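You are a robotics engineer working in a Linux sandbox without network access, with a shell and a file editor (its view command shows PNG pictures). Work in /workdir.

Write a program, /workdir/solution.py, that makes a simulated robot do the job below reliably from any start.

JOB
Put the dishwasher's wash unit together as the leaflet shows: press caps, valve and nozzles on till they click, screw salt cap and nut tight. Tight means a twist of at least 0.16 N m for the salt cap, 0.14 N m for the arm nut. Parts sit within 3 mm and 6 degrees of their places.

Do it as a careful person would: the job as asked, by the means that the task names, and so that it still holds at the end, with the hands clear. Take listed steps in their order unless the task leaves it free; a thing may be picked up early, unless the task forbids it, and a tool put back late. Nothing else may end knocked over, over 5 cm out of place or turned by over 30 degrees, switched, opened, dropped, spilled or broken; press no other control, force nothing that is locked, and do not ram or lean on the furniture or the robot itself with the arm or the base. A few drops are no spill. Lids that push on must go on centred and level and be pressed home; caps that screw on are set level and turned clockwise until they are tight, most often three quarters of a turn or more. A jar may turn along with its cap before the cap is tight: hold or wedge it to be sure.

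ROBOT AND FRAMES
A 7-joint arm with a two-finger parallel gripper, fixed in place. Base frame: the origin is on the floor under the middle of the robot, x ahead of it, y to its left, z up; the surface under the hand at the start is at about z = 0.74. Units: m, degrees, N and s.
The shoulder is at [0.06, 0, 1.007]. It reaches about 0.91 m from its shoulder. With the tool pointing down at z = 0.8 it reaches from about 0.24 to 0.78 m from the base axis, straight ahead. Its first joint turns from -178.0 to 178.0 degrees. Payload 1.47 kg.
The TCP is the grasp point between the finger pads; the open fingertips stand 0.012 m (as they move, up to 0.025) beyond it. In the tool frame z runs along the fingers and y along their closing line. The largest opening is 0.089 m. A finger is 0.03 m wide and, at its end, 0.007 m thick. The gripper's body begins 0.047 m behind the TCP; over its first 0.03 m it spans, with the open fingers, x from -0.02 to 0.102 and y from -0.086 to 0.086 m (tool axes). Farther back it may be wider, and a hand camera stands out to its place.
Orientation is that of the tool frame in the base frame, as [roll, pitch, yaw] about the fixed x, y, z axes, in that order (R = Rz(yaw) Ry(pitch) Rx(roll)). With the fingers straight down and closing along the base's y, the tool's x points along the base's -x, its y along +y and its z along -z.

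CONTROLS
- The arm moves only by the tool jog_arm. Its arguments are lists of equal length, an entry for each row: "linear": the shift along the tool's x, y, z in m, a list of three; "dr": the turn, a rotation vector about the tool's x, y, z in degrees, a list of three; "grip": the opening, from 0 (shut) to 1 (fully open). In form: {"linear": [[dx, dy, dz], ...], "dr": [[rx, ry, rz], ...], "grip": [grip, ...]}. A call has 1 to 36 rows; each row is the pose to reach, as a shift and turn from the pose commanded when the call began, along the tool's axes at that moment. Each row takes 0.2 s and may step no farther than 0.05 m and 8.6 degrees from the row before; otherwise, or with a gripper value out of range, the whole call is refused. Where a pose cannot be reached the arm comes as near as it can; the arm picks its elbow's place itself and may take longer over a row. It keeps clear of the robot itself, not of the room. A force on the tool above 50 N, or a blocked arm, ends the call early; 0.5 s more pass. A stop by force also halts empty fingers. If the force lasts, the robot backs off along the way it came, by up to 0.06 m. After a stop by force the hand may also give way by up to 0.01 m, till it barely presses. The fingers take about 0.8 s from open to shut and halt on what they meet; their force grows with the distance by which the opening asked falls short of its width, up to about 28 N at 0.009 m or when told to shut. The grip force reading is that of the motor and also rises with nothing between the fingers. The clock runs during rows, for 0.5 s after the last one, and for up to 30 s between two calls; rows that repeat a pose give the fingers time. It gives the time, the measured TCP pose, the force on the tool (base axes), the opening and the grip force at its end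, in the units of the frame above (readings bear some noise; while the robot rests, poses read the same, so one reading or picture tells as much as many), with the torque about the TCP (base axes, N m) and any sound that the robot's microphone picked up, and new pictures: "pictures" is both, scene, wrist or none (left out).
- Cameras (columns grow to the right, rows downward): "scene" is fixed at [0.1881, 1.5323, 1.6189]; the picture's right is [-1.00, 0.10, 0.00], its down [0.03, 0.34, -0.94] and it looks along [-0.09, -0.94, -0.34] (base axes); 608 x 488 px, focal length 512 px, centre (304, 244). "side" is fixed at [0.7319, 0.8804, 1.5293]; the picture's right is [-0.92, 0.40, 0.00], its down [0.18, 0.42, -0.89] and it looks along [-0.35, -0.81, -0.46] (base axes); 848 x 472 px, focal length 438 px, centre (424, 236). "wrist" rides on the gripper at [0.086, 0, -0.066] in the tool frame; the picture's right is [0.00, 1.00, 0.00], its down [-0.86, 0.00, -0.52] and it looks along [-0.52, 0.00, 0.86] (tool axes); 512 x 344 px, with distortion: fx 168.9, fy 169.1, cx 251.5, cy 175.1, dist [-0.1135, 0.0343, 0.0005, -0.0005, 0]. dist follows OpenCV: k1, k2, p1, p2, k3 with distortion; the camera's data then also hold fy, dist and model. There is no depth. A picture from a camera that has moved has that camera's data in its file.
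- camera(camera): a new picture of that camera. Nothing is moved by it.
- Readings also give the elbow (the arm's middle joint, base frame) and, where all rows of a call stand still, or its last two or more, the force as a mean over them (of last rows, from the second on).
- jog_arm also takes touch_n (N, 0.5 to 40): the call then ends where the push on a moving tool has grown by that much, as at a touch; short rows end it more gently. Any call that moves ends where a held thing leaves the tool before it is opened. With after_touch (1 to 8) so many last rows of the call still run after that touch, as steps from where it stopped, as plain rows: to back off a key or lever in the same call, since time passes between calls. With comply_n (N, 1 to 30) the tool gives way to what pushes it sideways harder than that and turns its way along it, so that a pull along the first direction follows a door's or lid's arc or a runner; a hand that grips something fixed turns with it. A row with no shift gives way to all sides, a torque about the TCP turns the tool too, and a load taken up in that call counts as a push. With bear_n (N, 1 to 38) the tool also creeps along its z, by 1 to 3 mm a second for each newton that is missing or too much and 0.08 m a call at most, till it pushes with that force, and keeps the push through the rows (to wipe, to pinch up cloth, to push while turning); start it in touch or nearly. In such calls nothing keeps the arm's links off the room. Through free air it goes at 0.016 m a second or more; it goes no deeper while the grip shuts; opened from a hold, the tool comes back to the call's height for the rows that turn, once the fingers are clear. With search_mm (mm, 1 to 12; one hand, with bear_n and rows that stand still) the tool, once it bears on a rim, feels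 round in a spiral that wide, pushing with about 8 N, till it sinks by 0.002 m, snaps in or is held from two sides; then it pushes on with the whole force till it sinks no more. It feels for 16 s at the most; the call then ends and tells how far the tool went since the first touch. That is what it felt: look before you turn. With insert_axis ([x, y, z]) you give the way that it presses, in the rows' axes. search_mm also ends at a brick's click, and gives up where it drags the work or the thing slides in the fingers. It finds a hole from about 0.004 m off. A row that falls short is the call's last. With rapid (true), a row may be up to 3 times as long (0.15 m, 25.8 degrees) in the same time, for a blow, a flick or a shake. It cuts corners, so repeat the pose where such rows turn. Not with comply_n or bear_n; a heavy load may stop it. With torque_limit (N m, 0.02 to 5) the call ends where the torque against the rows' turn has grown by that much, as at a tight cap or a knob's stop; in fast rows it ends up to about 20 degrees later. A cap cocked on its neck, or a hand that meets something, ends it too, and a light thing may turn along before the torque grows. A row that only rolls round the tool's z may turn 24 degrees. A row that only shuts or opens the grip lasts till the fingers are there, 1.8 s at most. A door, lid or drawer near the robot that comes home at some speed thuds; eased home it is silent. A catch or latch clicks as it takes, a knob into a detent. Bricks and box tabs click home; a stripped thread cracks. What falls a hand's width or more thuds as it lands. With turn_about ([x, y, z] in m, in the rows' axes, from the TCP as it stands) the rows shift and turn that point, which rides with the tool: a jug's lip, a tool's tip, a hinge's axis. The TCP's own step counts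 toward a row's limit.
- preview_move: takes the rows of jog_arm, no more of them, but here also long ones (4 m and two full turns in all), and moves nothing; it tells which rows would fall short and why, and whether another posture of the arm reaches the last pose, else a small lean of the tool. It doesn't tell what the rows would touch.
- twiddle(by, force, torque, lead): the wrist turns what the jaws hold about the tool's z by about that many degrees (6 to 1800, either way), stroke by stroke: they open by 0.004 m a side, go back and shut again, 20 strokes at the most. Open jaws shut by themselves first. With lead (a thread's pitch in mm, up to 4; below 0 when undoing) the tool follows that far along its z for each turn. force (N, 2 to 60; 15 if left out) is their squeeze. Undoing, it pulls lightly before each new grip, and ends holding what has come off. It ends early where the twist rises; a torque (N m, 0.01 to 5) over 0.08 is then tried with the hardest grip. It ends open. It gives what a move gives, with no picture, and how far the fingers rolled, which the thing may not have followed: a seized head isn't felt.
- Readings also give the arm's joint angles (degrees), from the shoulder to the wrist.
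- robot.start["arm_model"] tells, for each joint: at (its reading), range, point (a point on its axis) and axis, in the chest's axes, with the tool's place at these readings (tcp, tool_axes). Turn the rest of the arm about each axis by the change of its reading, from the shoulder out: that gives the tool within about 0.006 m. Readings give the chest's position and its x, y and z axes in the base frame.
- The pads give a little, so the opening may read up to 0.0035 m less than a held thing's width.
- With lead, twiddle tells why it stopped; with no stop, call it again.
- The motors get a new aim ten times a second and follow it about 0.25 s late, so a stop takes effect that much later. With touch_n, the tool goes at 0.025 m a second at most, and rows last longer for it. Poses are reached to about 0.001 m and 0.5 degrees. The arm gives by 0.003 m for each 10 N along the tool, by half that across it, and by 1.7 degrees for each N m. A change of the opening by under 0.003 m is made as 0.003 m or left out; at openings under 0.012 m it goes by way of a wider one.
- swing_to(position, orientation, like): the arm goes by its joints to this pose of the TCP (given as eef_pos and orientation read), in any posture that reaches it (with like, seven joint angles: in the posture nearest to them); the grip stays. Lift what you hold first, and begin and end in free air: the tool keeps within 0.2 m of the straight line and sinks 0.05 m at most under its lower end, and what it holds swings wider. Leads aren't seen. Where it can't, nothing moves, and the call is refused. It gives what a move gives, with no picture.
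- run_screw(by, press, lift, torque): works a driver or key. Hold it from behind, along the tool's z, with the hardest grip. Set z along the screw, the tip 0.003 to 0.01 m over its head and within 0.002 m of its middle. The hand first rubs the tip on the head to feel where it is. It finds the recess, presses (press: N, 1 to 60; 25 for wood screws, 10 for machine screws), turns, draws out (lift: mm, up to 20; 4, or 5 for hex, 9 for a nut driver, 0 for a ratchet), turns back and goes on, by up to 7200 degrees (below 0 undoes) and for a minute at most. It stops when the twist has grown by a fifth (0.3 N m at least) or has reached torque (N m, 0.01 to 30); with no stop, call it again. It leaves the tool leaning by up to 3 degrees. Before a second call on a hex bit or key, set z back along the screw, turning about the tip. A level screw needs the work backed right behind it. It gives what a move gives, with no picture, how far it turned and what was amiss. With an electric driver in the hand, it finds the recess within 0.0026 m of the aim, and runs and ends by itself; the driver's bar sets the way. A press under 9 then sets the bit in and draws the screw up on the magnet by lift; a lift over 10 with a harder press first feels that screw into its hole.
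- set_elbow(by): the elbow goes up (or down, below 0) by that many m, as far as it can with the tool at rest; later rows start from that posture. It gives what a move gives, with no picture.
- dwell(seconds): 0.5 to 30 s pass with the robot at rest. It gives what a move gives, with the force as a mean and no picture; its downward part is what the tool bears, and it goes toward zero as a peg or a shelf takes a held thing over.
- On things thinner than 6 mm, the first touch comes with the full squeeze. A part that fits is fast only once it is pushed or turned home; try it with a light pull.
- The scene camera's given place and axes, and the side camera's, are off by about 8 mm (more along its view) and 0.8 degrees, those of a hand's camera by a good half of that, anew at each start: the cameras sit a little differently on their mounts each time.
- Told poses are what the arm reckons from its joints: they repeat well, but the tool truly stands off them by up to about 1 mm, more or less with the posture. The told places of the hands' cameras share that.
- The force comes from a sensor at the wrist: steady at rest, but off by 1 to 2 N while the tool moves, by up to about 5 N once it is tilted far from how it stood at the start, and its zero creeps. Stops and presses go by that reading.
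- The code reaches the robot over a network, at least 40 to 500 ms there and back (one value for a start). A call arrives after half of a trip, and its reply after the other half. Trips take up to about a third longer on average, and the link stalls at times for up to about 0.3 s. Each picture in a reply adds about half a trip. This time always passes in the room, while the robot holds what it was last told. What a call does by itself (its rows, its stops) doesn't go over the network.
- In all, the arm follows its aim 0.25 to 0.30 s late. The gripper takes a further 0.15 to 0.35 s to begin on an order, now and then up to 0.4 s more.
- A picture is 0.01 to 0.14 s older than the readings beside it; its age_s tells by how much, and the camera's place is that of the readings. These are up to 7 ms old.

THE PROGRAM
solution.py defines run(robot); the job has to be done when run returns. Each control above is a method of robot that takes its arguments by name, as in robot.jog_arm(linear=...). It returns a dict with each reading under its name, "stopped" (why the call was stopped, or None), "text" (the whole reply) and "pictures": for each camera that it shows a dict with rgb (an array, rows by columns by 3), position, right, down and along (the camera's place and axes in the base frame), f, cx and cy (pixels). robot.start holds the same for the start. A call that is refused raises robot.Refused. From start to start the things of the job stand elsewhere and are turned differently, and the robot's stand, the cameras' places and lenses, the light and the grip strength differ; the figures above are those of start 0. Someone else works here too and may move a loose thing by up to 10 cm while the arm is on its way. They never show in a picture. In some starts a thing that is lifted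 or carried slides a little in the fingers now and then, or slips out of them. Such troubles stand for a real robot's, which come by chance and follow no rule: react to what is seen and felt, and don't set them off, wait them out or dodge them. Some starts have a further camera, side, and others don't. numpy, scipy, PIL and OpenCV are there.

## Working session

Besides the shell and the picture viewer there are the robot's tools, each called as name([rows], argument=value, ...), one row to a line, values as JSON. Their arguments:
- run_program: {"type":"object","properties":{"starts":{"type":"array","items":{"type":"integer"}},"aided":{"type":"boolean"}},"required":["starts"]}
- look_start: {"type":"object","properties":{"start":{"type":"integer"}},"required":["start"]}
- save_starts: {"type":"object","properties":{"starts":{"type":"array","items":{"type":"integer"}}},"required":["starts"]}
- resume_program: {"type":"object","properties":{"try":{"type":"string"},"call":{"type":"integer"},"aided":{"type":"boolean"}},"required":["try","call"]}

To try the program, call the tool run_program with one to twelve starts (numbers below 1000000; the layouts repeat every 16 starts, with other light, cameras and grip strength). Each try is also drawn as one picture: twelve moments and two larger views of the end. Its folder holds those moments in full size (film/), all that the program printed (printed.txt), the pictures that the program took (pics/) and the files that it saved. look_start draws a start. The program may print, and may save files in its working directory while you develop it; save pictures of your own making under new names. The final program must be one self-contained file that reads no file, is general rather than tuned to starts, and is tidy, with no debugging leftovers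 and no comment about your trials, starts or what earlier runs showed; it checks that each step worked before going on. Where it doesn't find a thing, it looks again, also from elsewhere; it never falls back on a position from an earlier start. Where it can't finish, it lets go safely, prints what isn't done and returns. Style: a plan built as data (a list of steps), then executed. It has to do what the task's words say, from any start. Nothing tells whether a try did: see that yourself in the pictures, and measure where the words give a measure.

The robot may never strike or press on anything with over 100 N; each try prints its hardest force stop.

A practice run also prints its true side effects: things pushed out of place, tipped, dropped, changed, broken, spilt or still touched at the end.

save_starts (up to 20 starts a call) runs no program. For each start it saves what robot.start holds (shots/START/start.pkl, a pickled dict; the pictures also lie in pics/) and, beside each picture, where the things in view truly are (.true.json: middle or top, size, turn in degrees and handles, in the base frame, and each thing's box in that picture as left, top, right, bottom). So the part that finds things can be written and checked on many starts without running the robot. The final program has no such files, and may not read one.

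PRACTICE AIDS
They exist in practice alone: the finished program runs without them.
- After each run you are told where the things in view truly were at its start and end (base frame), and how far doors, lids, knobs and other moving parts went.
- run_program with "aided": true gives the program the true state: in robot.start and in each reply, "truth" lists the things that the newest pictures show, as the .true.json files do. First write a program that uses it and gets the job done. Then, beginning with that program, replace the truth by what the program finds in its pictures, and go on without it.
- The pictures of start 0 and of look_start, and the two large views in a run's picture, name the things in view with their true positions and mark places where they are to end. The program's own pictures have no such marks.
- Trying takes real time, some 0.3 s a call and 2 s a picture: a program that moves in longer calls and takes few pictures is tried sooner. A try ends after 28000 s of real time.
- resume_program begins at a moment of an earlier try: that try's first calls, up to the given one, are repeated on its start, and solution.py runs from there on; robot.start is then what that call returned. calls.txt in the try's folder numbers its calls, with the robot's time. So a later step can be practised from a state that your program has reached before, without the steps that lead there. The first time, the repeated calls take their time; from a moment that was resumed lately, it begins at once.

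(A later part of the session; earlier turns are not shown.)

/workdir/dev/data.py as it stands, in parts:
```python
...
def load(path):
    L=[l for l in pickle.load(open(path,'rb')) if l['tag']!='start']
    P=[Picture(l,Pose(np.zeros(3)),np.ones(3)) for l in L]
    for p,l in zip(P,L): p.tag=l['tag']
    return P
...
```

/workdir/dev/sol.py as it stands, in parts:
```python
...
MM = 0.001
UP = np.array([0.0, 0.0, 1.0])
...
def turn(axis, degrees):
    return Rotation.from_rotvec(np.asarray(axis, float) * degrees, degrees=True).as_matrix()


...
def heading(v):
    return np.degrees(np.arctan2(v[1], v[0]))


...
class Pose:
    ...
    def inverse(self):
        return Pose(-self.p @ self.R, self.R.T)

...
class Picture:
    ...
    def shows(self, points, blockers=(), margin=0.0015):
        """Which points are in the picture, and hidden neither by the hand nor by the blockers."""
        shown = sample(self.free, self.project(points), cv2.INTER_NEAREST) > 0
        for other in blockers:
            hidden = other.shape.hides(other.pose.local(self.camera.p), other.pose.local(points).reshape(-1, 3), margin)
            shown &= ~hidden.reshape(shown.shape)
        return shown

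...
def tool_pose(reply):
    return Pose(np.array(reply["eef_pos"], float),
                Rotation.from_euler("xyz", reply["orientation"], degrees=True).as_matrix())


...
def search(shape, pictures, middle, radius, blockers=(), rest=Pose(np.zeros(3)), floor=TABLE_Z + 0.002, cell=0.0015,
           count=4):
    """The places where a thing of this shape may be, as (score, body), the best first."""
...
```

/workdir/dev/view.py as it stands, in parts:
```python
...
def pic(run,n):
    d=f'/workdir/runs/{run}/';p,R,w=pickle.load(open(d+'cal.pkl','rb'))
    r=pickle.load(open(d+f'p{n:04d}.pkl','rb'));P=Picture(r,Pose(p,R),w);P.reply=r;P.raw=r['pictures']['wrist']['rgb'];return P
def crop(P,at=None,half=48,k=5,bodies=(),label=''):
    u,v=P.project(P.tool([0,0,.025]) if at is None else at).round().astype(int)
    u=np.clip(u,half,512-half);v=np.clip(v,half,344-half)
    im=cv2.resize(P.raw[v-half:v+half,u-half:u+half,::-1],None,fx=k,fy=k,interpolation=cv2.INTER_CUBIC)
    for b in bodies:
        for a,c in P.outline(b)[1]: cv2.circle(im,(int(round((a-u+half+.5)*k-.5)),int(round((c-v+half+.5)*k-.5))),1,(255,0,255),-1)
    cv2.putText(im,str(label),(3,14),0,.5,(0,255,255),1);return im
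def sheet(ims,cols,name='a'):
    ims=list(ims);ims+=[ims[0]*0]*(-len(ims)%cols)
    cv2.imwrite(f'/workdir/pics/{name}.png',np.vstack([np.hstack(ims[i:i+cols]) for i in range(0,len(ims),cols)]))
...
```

```bash
cd /workdir/dev && python3 - <<'EOF'
from view import *
for s in (4,3,7,1):
  run=f'009_start{s}';A=[];B=[];J=[];Rs=[];T=[]
  for f in sorted(glob.glob(f'/workdir/runs/{run}/p*.pkl'))[:220]:
    r=pickle.load(open(f,'rb'));sh=r['pictures']['wrist'];tool=tool_pose(r);told=Pose(np.array(sh['position']),np.column_stack([sh['right'],sh['down'],sh['along']]))
    A.append(np.c_[tool.R,np.eye(3)]);B.append(told.p-tool.p);J.append(r['joint angles']);T.append(tool.p);Rs.append(tool.R)
  A=np.array(A);B=np.array(B);T=np.array(T);J=np.radians(J)
  def res(A):
    x=np.linalg.lstsq(A.reshape(-1,A.shape[2]),B.ravel(),rcond=None)[0];return x[:6]*1e3,(B-A@x).std(0)*1e3
  print(s,'tool only',*res(A[:,:,:3]),'+world',*res(A))
  lin=np.concatenate([A]+[np.eye(3)*T[:,k,None,None] for k in range(3)],2);print('  +linear in position',res(lin)[1])
  lin=np.concatenate([A]+[np.eye(3)*f(J[:,k])[:,None,None] for k in range(7) for f in (np.sin,np.cos)],2);print('  +joints',res(lin)[1])
print(r.keys(),sh.keys()); print(r['text'])
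EOF
```

```text
4 tool only [ 86.04  -0.13 -65.94] [0.27 0.28 0.19] +world [ 86.44   0.01 -66.25  -0.56  -0.14  -0.39] [0.18 0.17 0.18]
  +linear in position [0.18 0.17 0.18]
  +joints [0.18 0.17 0.17]
3 tool only [ 86.27   0.31 -65.93] [0.24 0.25 0.17] +world [ 86.42  -0.   -66.22   0.34  -0.36  -0.31] [0.17 0.17 0.17]
  +linear in position [0.17 0.17 0.17]
  +joints [0.16 0.16 0.16]
7 tool only [ 86.15   0.14 -66.05] [0.22 0.24 0.2 ] +world [ 86.41   0.02 -66.21  -0.18  -0.32  -0.2 ] [0.18 0.19 0.19]
  +linear in position [0.18 0.19 0.19]
  +joints [0.17 0.18 0.19]
1 tool only [ 86.63   0.18 -65.95] [0.21 0.22 0.19] +world [ 86.43  -0.   -66.16   0.39   0.09  -0.17] [0.17 0.16 0.18]
  +linear in position [0.17 0.16 0.18]
  +joints [0.16 0.15 0.18]
dict_keys(['stopped', 'text', 'time', 'eef_pos', 'orientation', 'wrist_force', 'mean force', 'wrist_torque', 'grip_width', 'grip_force', 'joint angles', 'elbow', "joints allow a turn about the tool's z of", 'chest position', 'chest axes', 'pictures']) dict_keys(['position', 'right', 'down', 'along', 'f', 'cx', 'cy', 'fy', 'dist', 'model', 'age_s', 'rgb'])
time: 1464.1
eef_pos: [0.5185, 0.3758, 0.8024]
orientation: [179.8, -0.1, 84.7]
wrist_force: [-0.3, -0.5, 0.3]
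mean force: [-0.39, -0.6, 0.38]
wrist_torque: [0.09, -0.04, 0.0]
grip_width: 0.0247
grip_force: 0.0
joint angles: [34.1, 34.6, 6.2, 97.3, -4.8, 48.2, -42.3]
elbow: [0.2302, 0.1219, 1.2189]
joints allow a turn about the tool's z of: [250.0, -160.0]
chest position: [-0.0002, 0.0, 1.0069]
chest axes: [[1.0, 0.0, 0.0], [0.0, 1.0, 0.0], [0.0, 0.0, 1.0]]
```

```bash
cd /workdir
cd dev && cat > t21.py <<'EOF'
from view import *
import re
num=lambda s:[float(x) for x in re.findall(r'-?\d+\.?\d*',s)]
K=np.array([86.42,0,-66.2])*MM
rows=[]
for s in (0,1,2,3,4,5,6,7,9,10,12,15):
    run=f'009_start{s}';D=f'/workdir/runs/{run}/'
    def rd(n):
        r=pickle.load(open(D+f'p{n:04d}.pkl','rb'));t=tool_pose(r);return t,t(K)-r['pictures']['wrist']['position']
    fs=sorted(int(f[-8:-4]) for f in glob.glob(D+'p*.pkl'))
    bs=np.array([rd(n)[1] for n in fs[::2]]);b=bs.mean(0);h=len(bs)//2
    print(s,'bias',b*1e3,'halves',bs[:h].mean(0)*1e3,bs[h:].mean(0)*1e3)
    byaw=heading(pickle.load(open(D+'bench.pkl','rb'))['base'][1][:,0])
    head='';first=False;cur=None;yaw=0
    for l in open(D+'log.txt'):
        t=l.strip()
        if t.endswith('picture'): n=int(t[1:].split()[0])
        if l.startswith('====='): head=t;tries=0
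        if not re.search('nozzle|valve',head): continue
        if t.startswith('in hand'): first=True;xp=None;tries+=1
        if t.startswith('seen') and xp is None: xp=rd(n)[0].R[:,0]
        if t.startswith('arm '): yaw=num(t)[3]
        if t.startswith('X touch'):
            v=num(t);R=turn(UP,byaw+(yaw if 'nozzle' in head else 0));tool=rd(n)[0]
            e=np.array([v[0],v[1],0])+((-b+(b@xp)*tool.R[:,0])*1e3)@R
            cur=dict(s=s,n=n,at=num(head)[0],e=e[:2],et=(R@e)@tool.R[:,:2],d0=v[2],d=[],k=[],first=first,tries=tries,ok=0);rows.append(cur);first=False
        if cur and (t.startswith('X push') or t.startswith('push ')): cur['d'].append(num(t)[3])
        if cur and t.startswith('X stiff'): cur['k'].append(num(t)[1])
        if cur and 'snap' in t: cur['ok']=1
        if t.startswith(('TROUBLE','check')): cur=None
pickle.dump(rows,open('rows.pkl','wb'))
for r in sorted([r for r in rows if r['first'] and r['d0']>-1],key=lambda r:np.hypot(*r['e'])):
    print(f"{r['s']:2} {r['n']:4} {r['at']:4.0f} |e|{np.hypot(*r['e']):.1f} out{r['e'][0]*np.sign(r['at']):+.1f} lat{r['e'][1]:+.1f} tx{r['et'][0]:+.1f}",r['d0'],np.round(np.array(r['d'])-r['d0'],1),r['k'],'OK' if r['ok'] else '')
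EOF
python3 t21.py
```

```text
0 bias [-0.05 -0.38  0.82] halves [-0.06 -0.38  0.81] [-0.04 -0.38  0.82]
1 bias [-0.4  -0.12  0.22] halves [-0.39 -0.1   0.23] [-0.4  -0.13  0.21]
2 bias [ 0.4  -0.03  0.2 ] halves [ 0.41 -0.05  0.21] [ 0.39 -0.01  0.19]
3 bias [-0.35  0.37  0.29] halves [-0.35  0.38  0.3 ] [-0.36  0.35  0.28]
4 bias [0.57 0.13 0.35] halves [0.55 0.13 0.33] [0.59 0.14 0.36]
5 bias [-0.09  0.48  0.27] halves [-0.07  0.48  0.28] [-0.1   0.49  0.27]
6 bias [-0.36 -0.72  1.21] halves [ 0.13 -0.98  1.37] [-0.85 -0.46  1.04]
7 bias [0.21 0.33 0.18] halves [0.18 0.32 0.2 ] [0.23 0.33 0.16]
9 bias [-0.49 -0.42  0.39] halves [-0.48 -0.42  0.38] [-0.5  -0.42  0.4 ]
10 bias [-0.35  0.55  0.32] halves [-0.35  0.55  0.32] [-0.34  0.55  0.32]
12 bias [0.37 0.33 0.28] halves [0.37 0.36 0.29] [0.37 0.3  0.28]
15 bias [0.44 0.23 0.31] halves [0.44 0.24 0.31] [0.45 0.22 0.3 ]
 2  185  -32 |e|0.1 out+0.1 lat+0.1 tx+0.1 1.1 [0.4 1.9 2.9 7.3] [5.8, 5.8] OK
 2  607  -77 |e|0.2 out+0.1 lat+0.1 tx-0.0 1.5 [0.4 1.1 1.4 2.2] [3.6, 4.6] 
15  652  -77 |e|0.2 out-0.2 lat-0.0 tx+0.2 1.2 [0.7 1.1 1.9 2.4] [1.8, 2.5] 
 7  203  -32 |e|0.2 out+0.2 lat+0.0 tx+0.2 0.4 [0.3 1.2 1.7 3.7] [6.0, 5.9] OK
 5 1745  -45 |e|0.2 out+0.0 lat-0.2 tx+0.0 -0.0 [0.4 1.5] [3.6, 2.3] 
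 5 2312 -109 |e|0.3 out+0.3 lat-0.1 tx-0.3 3.0 [0.8 2.8 4.3 6.2] [3.2, 4.4] 
 2 1355 -109 |e|0.3 out-0.3 lat+0.0 tx+0.3 3.0 [0.5 1.6 2.1 3.1] [1.8, 2.1] 
10  782 -109 |e|0.3 out-0.3 lat+0.0 tx+0.3 2.6 [0.9 2.7 4.2 6.4] [3.2, 3.8] OK
 7  429   45 |e|0.3 out+0.2 lat+0.2 tx-0.2 0.3 [0.3 1.5 2.3 4.1] [3.4, 4.6] OK
 1  494   45 |e|0.4 out+0.1 lat+0.4 tx-0.1 0.5 [0.9 1.4 2.2 8. ] [3.2, 5.2] OK
 4  223  -32 |e|0.4 out-0.1 lat+0.4 tx+0.1 -0.5 [0.9 2.8 3.4 5.2] [4.4, 6.0] OK
 4  635 -109 |e|0.4 out-0.4 lat-0.2 tx+0.4 2.7 [0.4 1.1 2.1 3.4] [2.0, 2.3] 
 7  701  109 |e|0.4 out+0.4 lat+0.2 tx-0.4 3.2 [0.3 1.2 2.1 3.2] [1.9, 2.2] 
 9  555  -45 |e|0.5 out-0.4 lat+0.2 tx+0.4 -0.3 [0.8 1.6 2.5 3.2] [4.6, 4.9] 
 3  240  -32 |e|0.5 out+0.0 lat+0.5 tx+0.1 -0.4 [0.8 2.8 4.4 9.2] [4.6, 3.9] OK
12  373  -45 |e|0.5 out-0.4 lat-0.2 tx+0.4 0.4 [1.1 1.8 3.5 8.1] [3.5, 3.3] OK
10  459  -77 |e|0.5 out-0.4 lat+0.2 tx+0.4 1.4 [0.8 1.9 3.  4.9] [5.4, 5.3] OK
 2  668  -77 |e|0.5 out-0.3 lat+0.4 tx+0.5 1.5 [0.8 1.7 2.8 4.1] [4.5, 5.7] OK
15  583  -45 |e|0.5 out-0.5 lat+0.3 tx+0.4 -0.1 [0.8 1.7 2.5 4.5] [4.8, 4.8] OK
 4  409  -45 |e|0.5 out-0.5 lat-0.2 tx+0.4 0.0 [1.  1.7 2.6 4.4] [3.4, 3.8] OK
 4  548  -77 |e|0.5 out-0.5 lat-0.0 tx+0.5 1.3 [0.6 1.4] [2.2, 2.2] 
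 9  794   45 |e|0.5 out+0.5 lat-0.2 tx+0.2 -0.0 [0.7 1.5 2.4 3.1] [4.3, 3.4] 
 7  498   77 |e|0.5 out+0.3 lat-0.4 tx-0.3 1.8 [0.7 2.1 3.1 5. ] [3.2, 4.4] OK
12  892 -109 |e|0.6 out-0.5 lat-0.3 tx+0.5 2.5 [0.3 0.2] [1.9, 2.5] 
 5 2264 -109 |e|0.6 out+0.1 lat-0.6 tx-0.1 2.8 [0.8 1.9 3.1 4.2] [2.1, 2.9] 
 5 2216 -109 |e|0.6 out+0.5 lat-0.2 tx-0.5 2.5 [1.2 2.5 3.4 4.8] [1.7, 2.5] 
 4  744 -109 |e|0.6 out-0.4 lat-0.5 tx+0.2 2.9 [0.9 1.9 2.4 3.6] [2.9, 3.0] 
15  919 -109 |e|0.6 out-0.2 lat-0.6 tx+0.2 1.0 [1.2 4.1 5.7 7.9] [4.6, 3.2] OK
 4  478  -77 |e|0.6 out-0.5 lat+0.4 tx+0.6 1.6 [0.5 1. ] [1.7, 1.4] 
 1  228  -32 |e|0.6 out+0.4 lat-0.5 tx+0.4 -0.5 [1.  2.3 3.8 4.9] [5.4, 5.6] OK
 0  665  -45 |e|0.7 out-0.6 lat-0.3 tx+0.6 -0.2 [0.8 1.7 2.5 3.4] [2.0, 3.7] 
 2  407   45 |e|0.7 out-0.7 lat+0.1 tx+0.7 0.2 [0.9 1.7 2.6 4.4] [3.4, 5.4] OK
 1 1019 -109 |e|0.7 out+0.5 lat+0.4 tx-0.5 1.4 [0.6 1.6] [2.1, 2.4] 
 9 1276 -109 |e|0.8 out-0.1 lat-0.7 tx+0.1 2.2 [0.3 0.6] [1.3, 1.7] 
 9 1228 -109 |e|0.8 out-0.0 lat-0.8 tx+0.0 2.1 [0.7 1.6 2.4 3.2] [3.7, 4.2] 
 4  683 -109 |e|0.8 out-0.7 lat+0.2 tx+0.8 3.2 [0.4 1.7 2.  3.3] [3.7, 3.9] 
 5 1816  -45 |e|0.8 out-0.7 lat-0.4 tx+0.7 0.5 [0.7 2. ] [3.8, 2.4] 
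 0  845  -77 |e|0.8 out-0.8 lat-0.0 tx+0.8 1.9 [0.6 1.7 2.9 4.9] [4.6, 2.3] OK
12  450  -77 |e|0.9 out-0.8 lat-0.2 tx+0.8 1.1 [0.7 2.2 2.8 4.4] [4.3, 3.9] 
 3  640   45 |e|0.9 out+0.5 lat-0.8 tx-0.6 0.2 [0.7 1.5 2.4 3.5] [3.3, 2.7] 
 6  552   45 |e|1.0 out-0.0 lat-1.0 tx+0.1 0.5 [0.3 1.4 2.3 4.4] [3.5, 4.1] OK
 6  620   77 |e|1.0 out-0.5 lat-0.8 tx+0.4 1.6 [0.8 2.2 3.9 5.6] [4.2, 4.1] OK
 6  180  -32 |e|1.0 out+0.1 lat-1.0 tx-0.0 -0.6 [1.  2.4 2.9 4.7] [4.4, 4.1] OK
 1  971 -109 |e|1.0 out+0.9 lat+0.5 tx-0.9 2.7 [0.5 1.5 1.9 3. ] [1.9, 2.4] 
10  391  -45 |e|1.0 out-0.1 lat-1.0 tx+0.1 0.4 [0.6 1.7 2.2 4.2] [5.2, 5.6] OK
 1  460  -45 |e|1.1 out-0.9 lat-0.6 tx+1.1 0.6 [0.1 1.  1.8 3.9] [4.8, 6.0] OK
 1 1105  109 |e|1.1 out-0.3 lat+1.1 tx+0.4 3.0 [0.6 2.  2.5 3.3] [2.0, 4.9] 
 6  744 -109 |e|1.1 out+1.1 lat-0.2 tx-1.1 2.6 [0.5 1.3 2.1 3.2] [1.9, 2.3] 
 3 1036 -109 |e|1.3 out+0.9 lat-0.9 tx-0.8 3.1 [0.6 2.4 4.2 6.2] [3.7, 3.6] OK
 6  689 -109 |e|1.3 out+1.2 lat-0.4 tx-1.2 2.7 [0.7 1.4 2.3 3.1] [1.7, 2.5] 
 3  953 -109 |e|1.4 out+1.1 lat-0.9 tx-1.0 2.9 [1.1 2.3 3.7 5.3] [3.0, 2.7] 
 1  521  -77 |e|1.4 out-1.4 lat-0.1 tx+1.3 1.1 [0.5 1. ] [1.8, 2.5] 
 9  228  -32 |e|1.4 out-0.7 lat+1.2 tx+1.4 1.2 [0.6 1.4 3.1 7.2] [6.8, 4.2] OK
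 5  811  -32 |e|1.4 out-1.3 lat+0.6 tx-1.3 1.4 [0.4 1.9 5.6 6.8] [3.5, 5.8] OK
10  950  109 |e|1.6 out+1.1 lat-1.1 tx-1.3 2.9 [0.7 1.5 2.3 3.4] [3.3, 5.4] 
10  425   45 |e|1.6 out-1.1 lat+1.1 tx+1.4 0.7 [0.5 1.3 2.2 4.4] [4.4, 3.9] OK
 3  776  -77 |e|1.6 out-1.4 lat-0.8 tx+1.5 1.4 [0.6 1.1] [1.7, 2.0] 
 6  525  -45 |e|1.7 out+0.1 lat+1.7 tx-0.2 0.3 [0.4 1.8 2.7 8. ] [1.6, 3.8] OK
 2  441  -77 |e|1.7 out+0.3 lat-1.7 tx-0.9 1.4 [0.3 1.9 2.7 4.1] [2.8, 5.1] 
 4  601   77 |e|1.7 out-1.4 lat-1.0 tx+1.4 2.0 [0.5 2.1 2.8 4.7] [3.8, 4.6] OK
 7  463  -77 |e|1.7 out+1.7 lat-0.3 tx-1.7 1.5 [0.4 2.1 3.  5.2] [3.4, 4.7] OK
15  618   45 |e|1.9 out+1.1 lat-1.5 tx-1.2 0.9 [0.3 1.5 2.2 4.3] [4.7, 4.0] OK
 9  983   45 |e|1.9 out+1.8 lat+0.6 tx-1.9 0.2 [0.2 0.6 0.8 1.1] [2.6, 4.9] 
10  494   77 |e|2.0 out-1.3 lat+1.5 tx+1.7 1.6 [0.4 1.6 2.3 3.8] [4.6, 5.8] 
12  216  -32 |e|2.3 out+2.1 lat-1.0 tx+1.3 -0.4 [0.1 2.3 4.  8.8] [5.8, 5.5] OK
 4 1053  109 |e|2.4 out-1.1 lat+2.1 tx+1.0 2.6 [0.8 2.1 2.7 4.2] [3.3, 3.4] 
 0  802   45 |e|2.5 out+0.3 lat-2.5 tx-0.3 0.1 [0.5 2.3] [0.2, 2.1] 
12  945  109 |e|2.5 out-2.2 lat-1.1 tx+2.1 2.9 [0.6 2.6 3.8 6.5] [3.5, 2.6] OK
12  400   45 |e|2.6 out-1.3 lat+2.2 tx+1.3 0.0 [0.5 0.8] [-0.2, 0.1] 
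 3  590  -45 |e|2.6 out+2.5 lat+0.9 tx-2.4 0.2 [0.4 0.5] [1.1, 1.5] 
 7  532 -109 |e|2.7 out-2.0 lat+1.8 tx+2.1 3.1 [0.5 1.2 1.9 3.2] [1.7, 2.4] 
15  953  109 |e|2.7 out-1.4 lat-2.3 tx+1.1 2.8 [0.5 1.5 2.7 3.8] [1.8, 2.6] 
15  188  -32 |e|2.7 out-1.7 lat-2.0 tx-2.2 -0.7 [0.  0.2] [0.1, 0.0] 
10  817  109 |e|2.7 out-0.8 lat-2.6 tx+0.3 2.6 [0.5 1.6 2.2 3.1] [1.9, 2.0] 
 2  356  -45 |e|2.8 out-2.8 lat+0.5 tx+2.8 0.4 [0.4 0.5] [1.9, 2.1] 
 4  444   45 |e|2.8 out-2.8 lat-0.4 tx+2.8 0.0 [0.5 2.1 2.7 4.4] [4.1, 4.3] OK
10  177  -32 |e|2.9 out+0.4 lat-2.8 tx-2.8 -0.5 [ 0.  -0.2] [-0.2, 2.4] 
 5 1859   45 |e|2.9 out-0.3 lat-2.9 tx+0.1 -0.0 [0.6 1.  1.1 1.5] [1.9, 2.8] 
 7  394  -45 |e|3.0 out-1.9 lat-2.3 tx+1.7 -0.8 [1.  2.5 3.2 4.2] [3.3, 4.8] OK
 6  586  -77 |e|3.4 out+2.7 lat-2.0 tx-2.6 1.5 [0.7 2.  2.8 5.3] [5.0, 3.5] OK
 0  214  -32 |e|3.5 out-3.0 lat-1.7 tx-3.3 -0.5 [0.  0.1] [-0.2, 0.0] 
 9  730   45 |e|3.5 out+2.6 lat-2.4 tx-3.4 0.3 [0.2 0.7] [1.7, 0.3] 
```

```bash
cd /workdir/dev && python3 - <<'EOF'
from view import *
import re
L=[(9,555),(0,665),(12,450),(2,607),(4,683),(4,1053),(3,640),(5,1761),(5,2312),(3,953),(15,652),(10,494)]
ims=[]
for s,n in L:
    run=f'009_start{s}';fs=sorted(int(f[-8:-4]) for f in glob.glob(f'/workdir/runs/{run}/p*.pkl'));i=fs.index(n)
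    P0=pic(run,n);at=P0.tool([0,0,.045])
    c=[(np.linalg.norm(pic(run,m).camera.p-at),m) for m in fs[i+1:i+5] if pic(run,m).shows(at[None])[0]]
    m=min(c)[1];ims.append(crop(pic(run,m),at=at,half=40,k=4,label=f'{s}:{n}>{m}'))
sheet(ims,4)
EOF
```

```text
(no output)
```

View /workdir/pics/a.png

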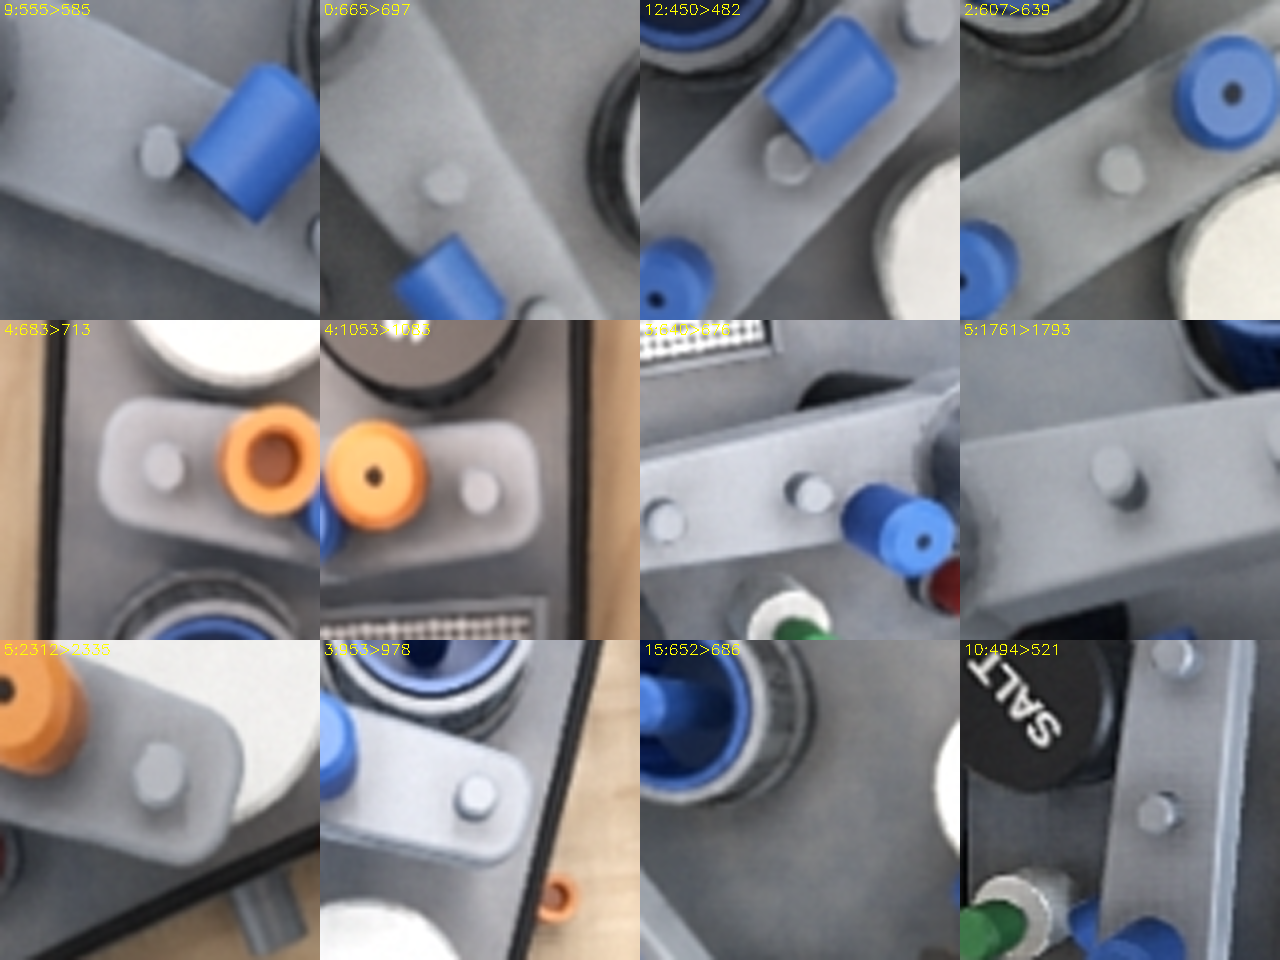

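```bash
cd /workdir/dev && python3 - <<'EOF'
from view import *
K=np.array([86.42,0,-66.2])*MM
def seq(run,stride):
    for f in sorted(glob.glob(f'/workdir/runs/{run}/p*.pkl'))[::stride]:
        r=pickle.load(open(f,'rb'));t=tool_pose(r);sh=r['pictures']['wrist'];told=Pose(np.array(sh['position']),np.column_stack([sh['right'],sh['down'],sh['along']]))
        yield int(f[-8:-4]),r['time'],(t(K)-told.p)*1e3,Rotation.from_matrix((t.inverse()@told).R).as_euler('xyz',degrees=True),np.round(r['joint angles'])
for x in seq('009_start6',11): print(*x)
import os
for run in sorted(os.listdir('/workdir/runs')):
    if run[:3] in('008','009'):
        b=np.array([x[2] for x in seq(run,3)])
        if len(b)>3: print(run,b.mean(0),b.std(0))
EOF
```

```text
4 7.8 [-1.52  0.5   0.83] [-31.08  -0.07  89.97] [ -5. -13.  -0. 129.   0.  39.  -0.]
26 56.3 [-0.06 -1.48  0.87] [-31.11   0.06  89.92] [ 35.  46.  50.  85. -46.  48.  25.]
52 155.1 [-0.71 -1.35  1.75] [-31.06   0.01  89.96] [-23.  23.  76. 126. -29.  51.  22.]
82 217.1 [-1.44 -0.7   1.32] [-31.01   0.03  89.93] [  9.  71.  40.  42. -40.  68.  12.]
125 318.3 [-0.48 -1.63  1.5 ] [-31.06   0.    89.9 ] [-11.  32.  63. 114. -35.  56.  24.]
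171 408.0 [-1.06 -1.31  1.85] [-31.13   0.02  89.96] [ 25.  56.  46.  63. -38.  75.  17.]
223 501.8 [ 2.02 -1.35  1.5 ] [-31.2    0.04  89.95] [ 37.  60.  56.  76. -50.  70. -45.]
249 541.6 [-1.   -1.63  0.56] [-31.07  -0.04  89.95] [ 69. -10. -10. 147.  -4.  23.   3.]
271 573.5 [ 2.4  -1.07  1.7 ] [-31.2    0.08  89.94] [ 69.  44.   5.  80.  -4.  56. -68.]
297 613.1 [ 0.46 -2.46  1.17] [-31.14   0.03  89.88] [ 84.  10.   3. 125.  -1.  26.   1.]
323 655.7 [-1.15 -1.09  0.97] [-31.06  -0.03  89.89] [ 56. -10. -16. 147.  -7.  23.   5.]
345 687.4 [ 2.35 -0.72  1.65] [-31.16   0.11  89.89] [ 76.  54.   5.  65.  -5.  62. -61.]
371 727.1 [-0.31 -1.4   0.96] [-31.09   0.04  89.96] [ 74.  10.  -2. 124.   0.  26.  -0.]
393 758.8 [ 2.18 -0.7   1.4 ] [-31.11   0.06  89.89] [ 76.  54.   5.  65.  -4.  62. -61.]
422 808.9 [-1.18 -1.05  1.65] [-31.04  -0.01  89.94] [ 62.  22. -14.  97.   6.  62.  -4.]
459 887.6 [-1.11 -0.73  1.59] [-31.03  -0.03  89.91] [ 61.  23. -13.  98.   6.  60.  24.]
545 1139.2 [-1.48 -0.45  1.35] [-31.    -0.02  89.9 ] [ 30.  12. -13. 132.   5.  37.  -4.]
615 1270.3 [-1.47 -0.1   1.4 ] [-31.03  -0.05  89.94] [ 10.  22.   3. 119.  -2.  39.   1.]
672 1382.2 [-0.67 -1.71  0.86] [-31.11   0.04  89.95] [ 36. -10.  23. 147.  10.  23.  -7.]
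725 1485.8 [-0.84 -1.8   0.86] [-31.1   -0.01  89.95] [ 49.  16.   8. 115.  -4.  29.   3.]
771 1573.3 [-0.94 -0.99  0.77] [-31.     0.05  89.96] [ 47.  16.  -5. 115.   3.  28.  -2.]
793 1619.2 [-0.77 -1.6   1.16] [-31.09  -0.04  89.92] [50. 34. -3. 89.  3. 38. -2.]
815 1669.8 [-0.71 -2.01  0.87] [-31.12  -0.01  89.93] [ 64.   7.  -2. 128.   1.  25.  -1.]
841 1720.6 [-1.1  -1.42  0.47] [-31.03  -0.01  89.91] [ 57.   5. -11. 126.   2.  28.  -1.]
865 1776.2 [-1.74  0.51  1.4 ] [-31.11  -0.06  89.93] [ 63.  47. -13.  72.  11.  62.  55.]
887 1854.3 [-0.21  2.51  1.45] [-31.11  -0.07  89.95] [ 68.  64. -22.  42.  20.  77. 120.]
913 1900.8 [-0.64 -1.71  0.56] [-31.02  -0.02  89.93] [ 59.   8.   3. 127.  -1.  26.   1.]
935 1956.6 [-1.46  0.81  1.7 ] [-31.05  -0.03  89.92] [60. 47. -9. 72.  7. 62. 57.]
961 2002.2 [-0.94 -1.45  0.47] [-31.02   0.02  89.89] [54. 34. -8. 89.  6. 38. -4.]
983 2053.8 [-1.54  0.23  1.8 ] [-31.09  -0.04  89.96] [ 63.  47. -13.  72.  10.  62.  56.]
1009 2108.3 [-0.75 -1.96  1.07] [-31.09  -0.03  89.95] [ 56. -10.   3. 147.   2.  22.  -1.]
1031 2154.7 [-1.54  0.75  1.75] [-31.08  -0.05  89.97] [60. 47. -8. 71.  7. 62. 58.]
1057 2206.9 [-0.71 -1.5   0.67] [-31.08   0.01  89.91] [ 48.   6.  -2. 126.   1.  28.  -1.]
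1079 2256.2 [-0.18  1.94  1.55] [-31.17  -0.15  89.91] [ 66.  62. -16.  43.  14.  76. 121.]
1110 2327.9 [-1.32 -1.2   0.87] [-31.1    0.    89.96] [ 36. -10.   4. 147.   2.  22.  -1.]
008_start10 [-0.35  0.54  0.35] [0.16 0.17 0.18]
008_start11 [0.28 0.45 0.27] [0.24 0.19 0.18]
008_start12 [0.35 0.32 0.3 ] [0.16 0.15 0.18]
008_start14 [0.44 0.04 0.32] [0.16 0.18 0.18]
008_start15 [0.49 0.19 0.25] [0.15 0.22 0.13]
008_start16 [-0.65 -0.02  0.34] [0.2  0.22 0.22]
008_start2 [ 0.38 -0.01  0.16] [0.17 0.18 0.18]
008_start3 [-0.37  0.41  0.25] [0.21 0.18 0.19]
008_start8 [-0.29 -0.52  0.29] [0.22 0.19 0.27]
008_start9 [-0.5  -0.4   0.42] [0.18 0.17 0.19]
009_start0 [-0.06 -0.35  0.8 ] [0.22 0.24 0.23]
009_start1 [-0.42 -0.11  0.21] [0.19 0.17 0.19]
009_start10 [-0.36  0.55  0.33] [0.14 0.18 0.16]
009_start12 [0.35 0.34 0.29] [0.14 0.15 0.17]
009_start15 [0.46 0.23 0.3 ] [0.18 0.18 0.16]
009_start2 [ 0.43 -0.06  0.22] [0.18 0.2  0.2 ]
009_start3 [-0.37  0.39  0.27] [0.18 0.15 0.16]
009_start4 [0.57 0.15 0.34] [0.17 0.18 0.18]
009_start5 [-0.07  0.48  0.26] [0.17 0.19 0.19]
009_start6 [-0.37 -0.75  1.22] [1.22 1.21 0.43]
009_start7 [0.19 0.32 0.2 ] [0.17 0.19 0.19]
009_start9 [-0.48 -0.45  0.37] [0.15 0.17 0.18]
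```

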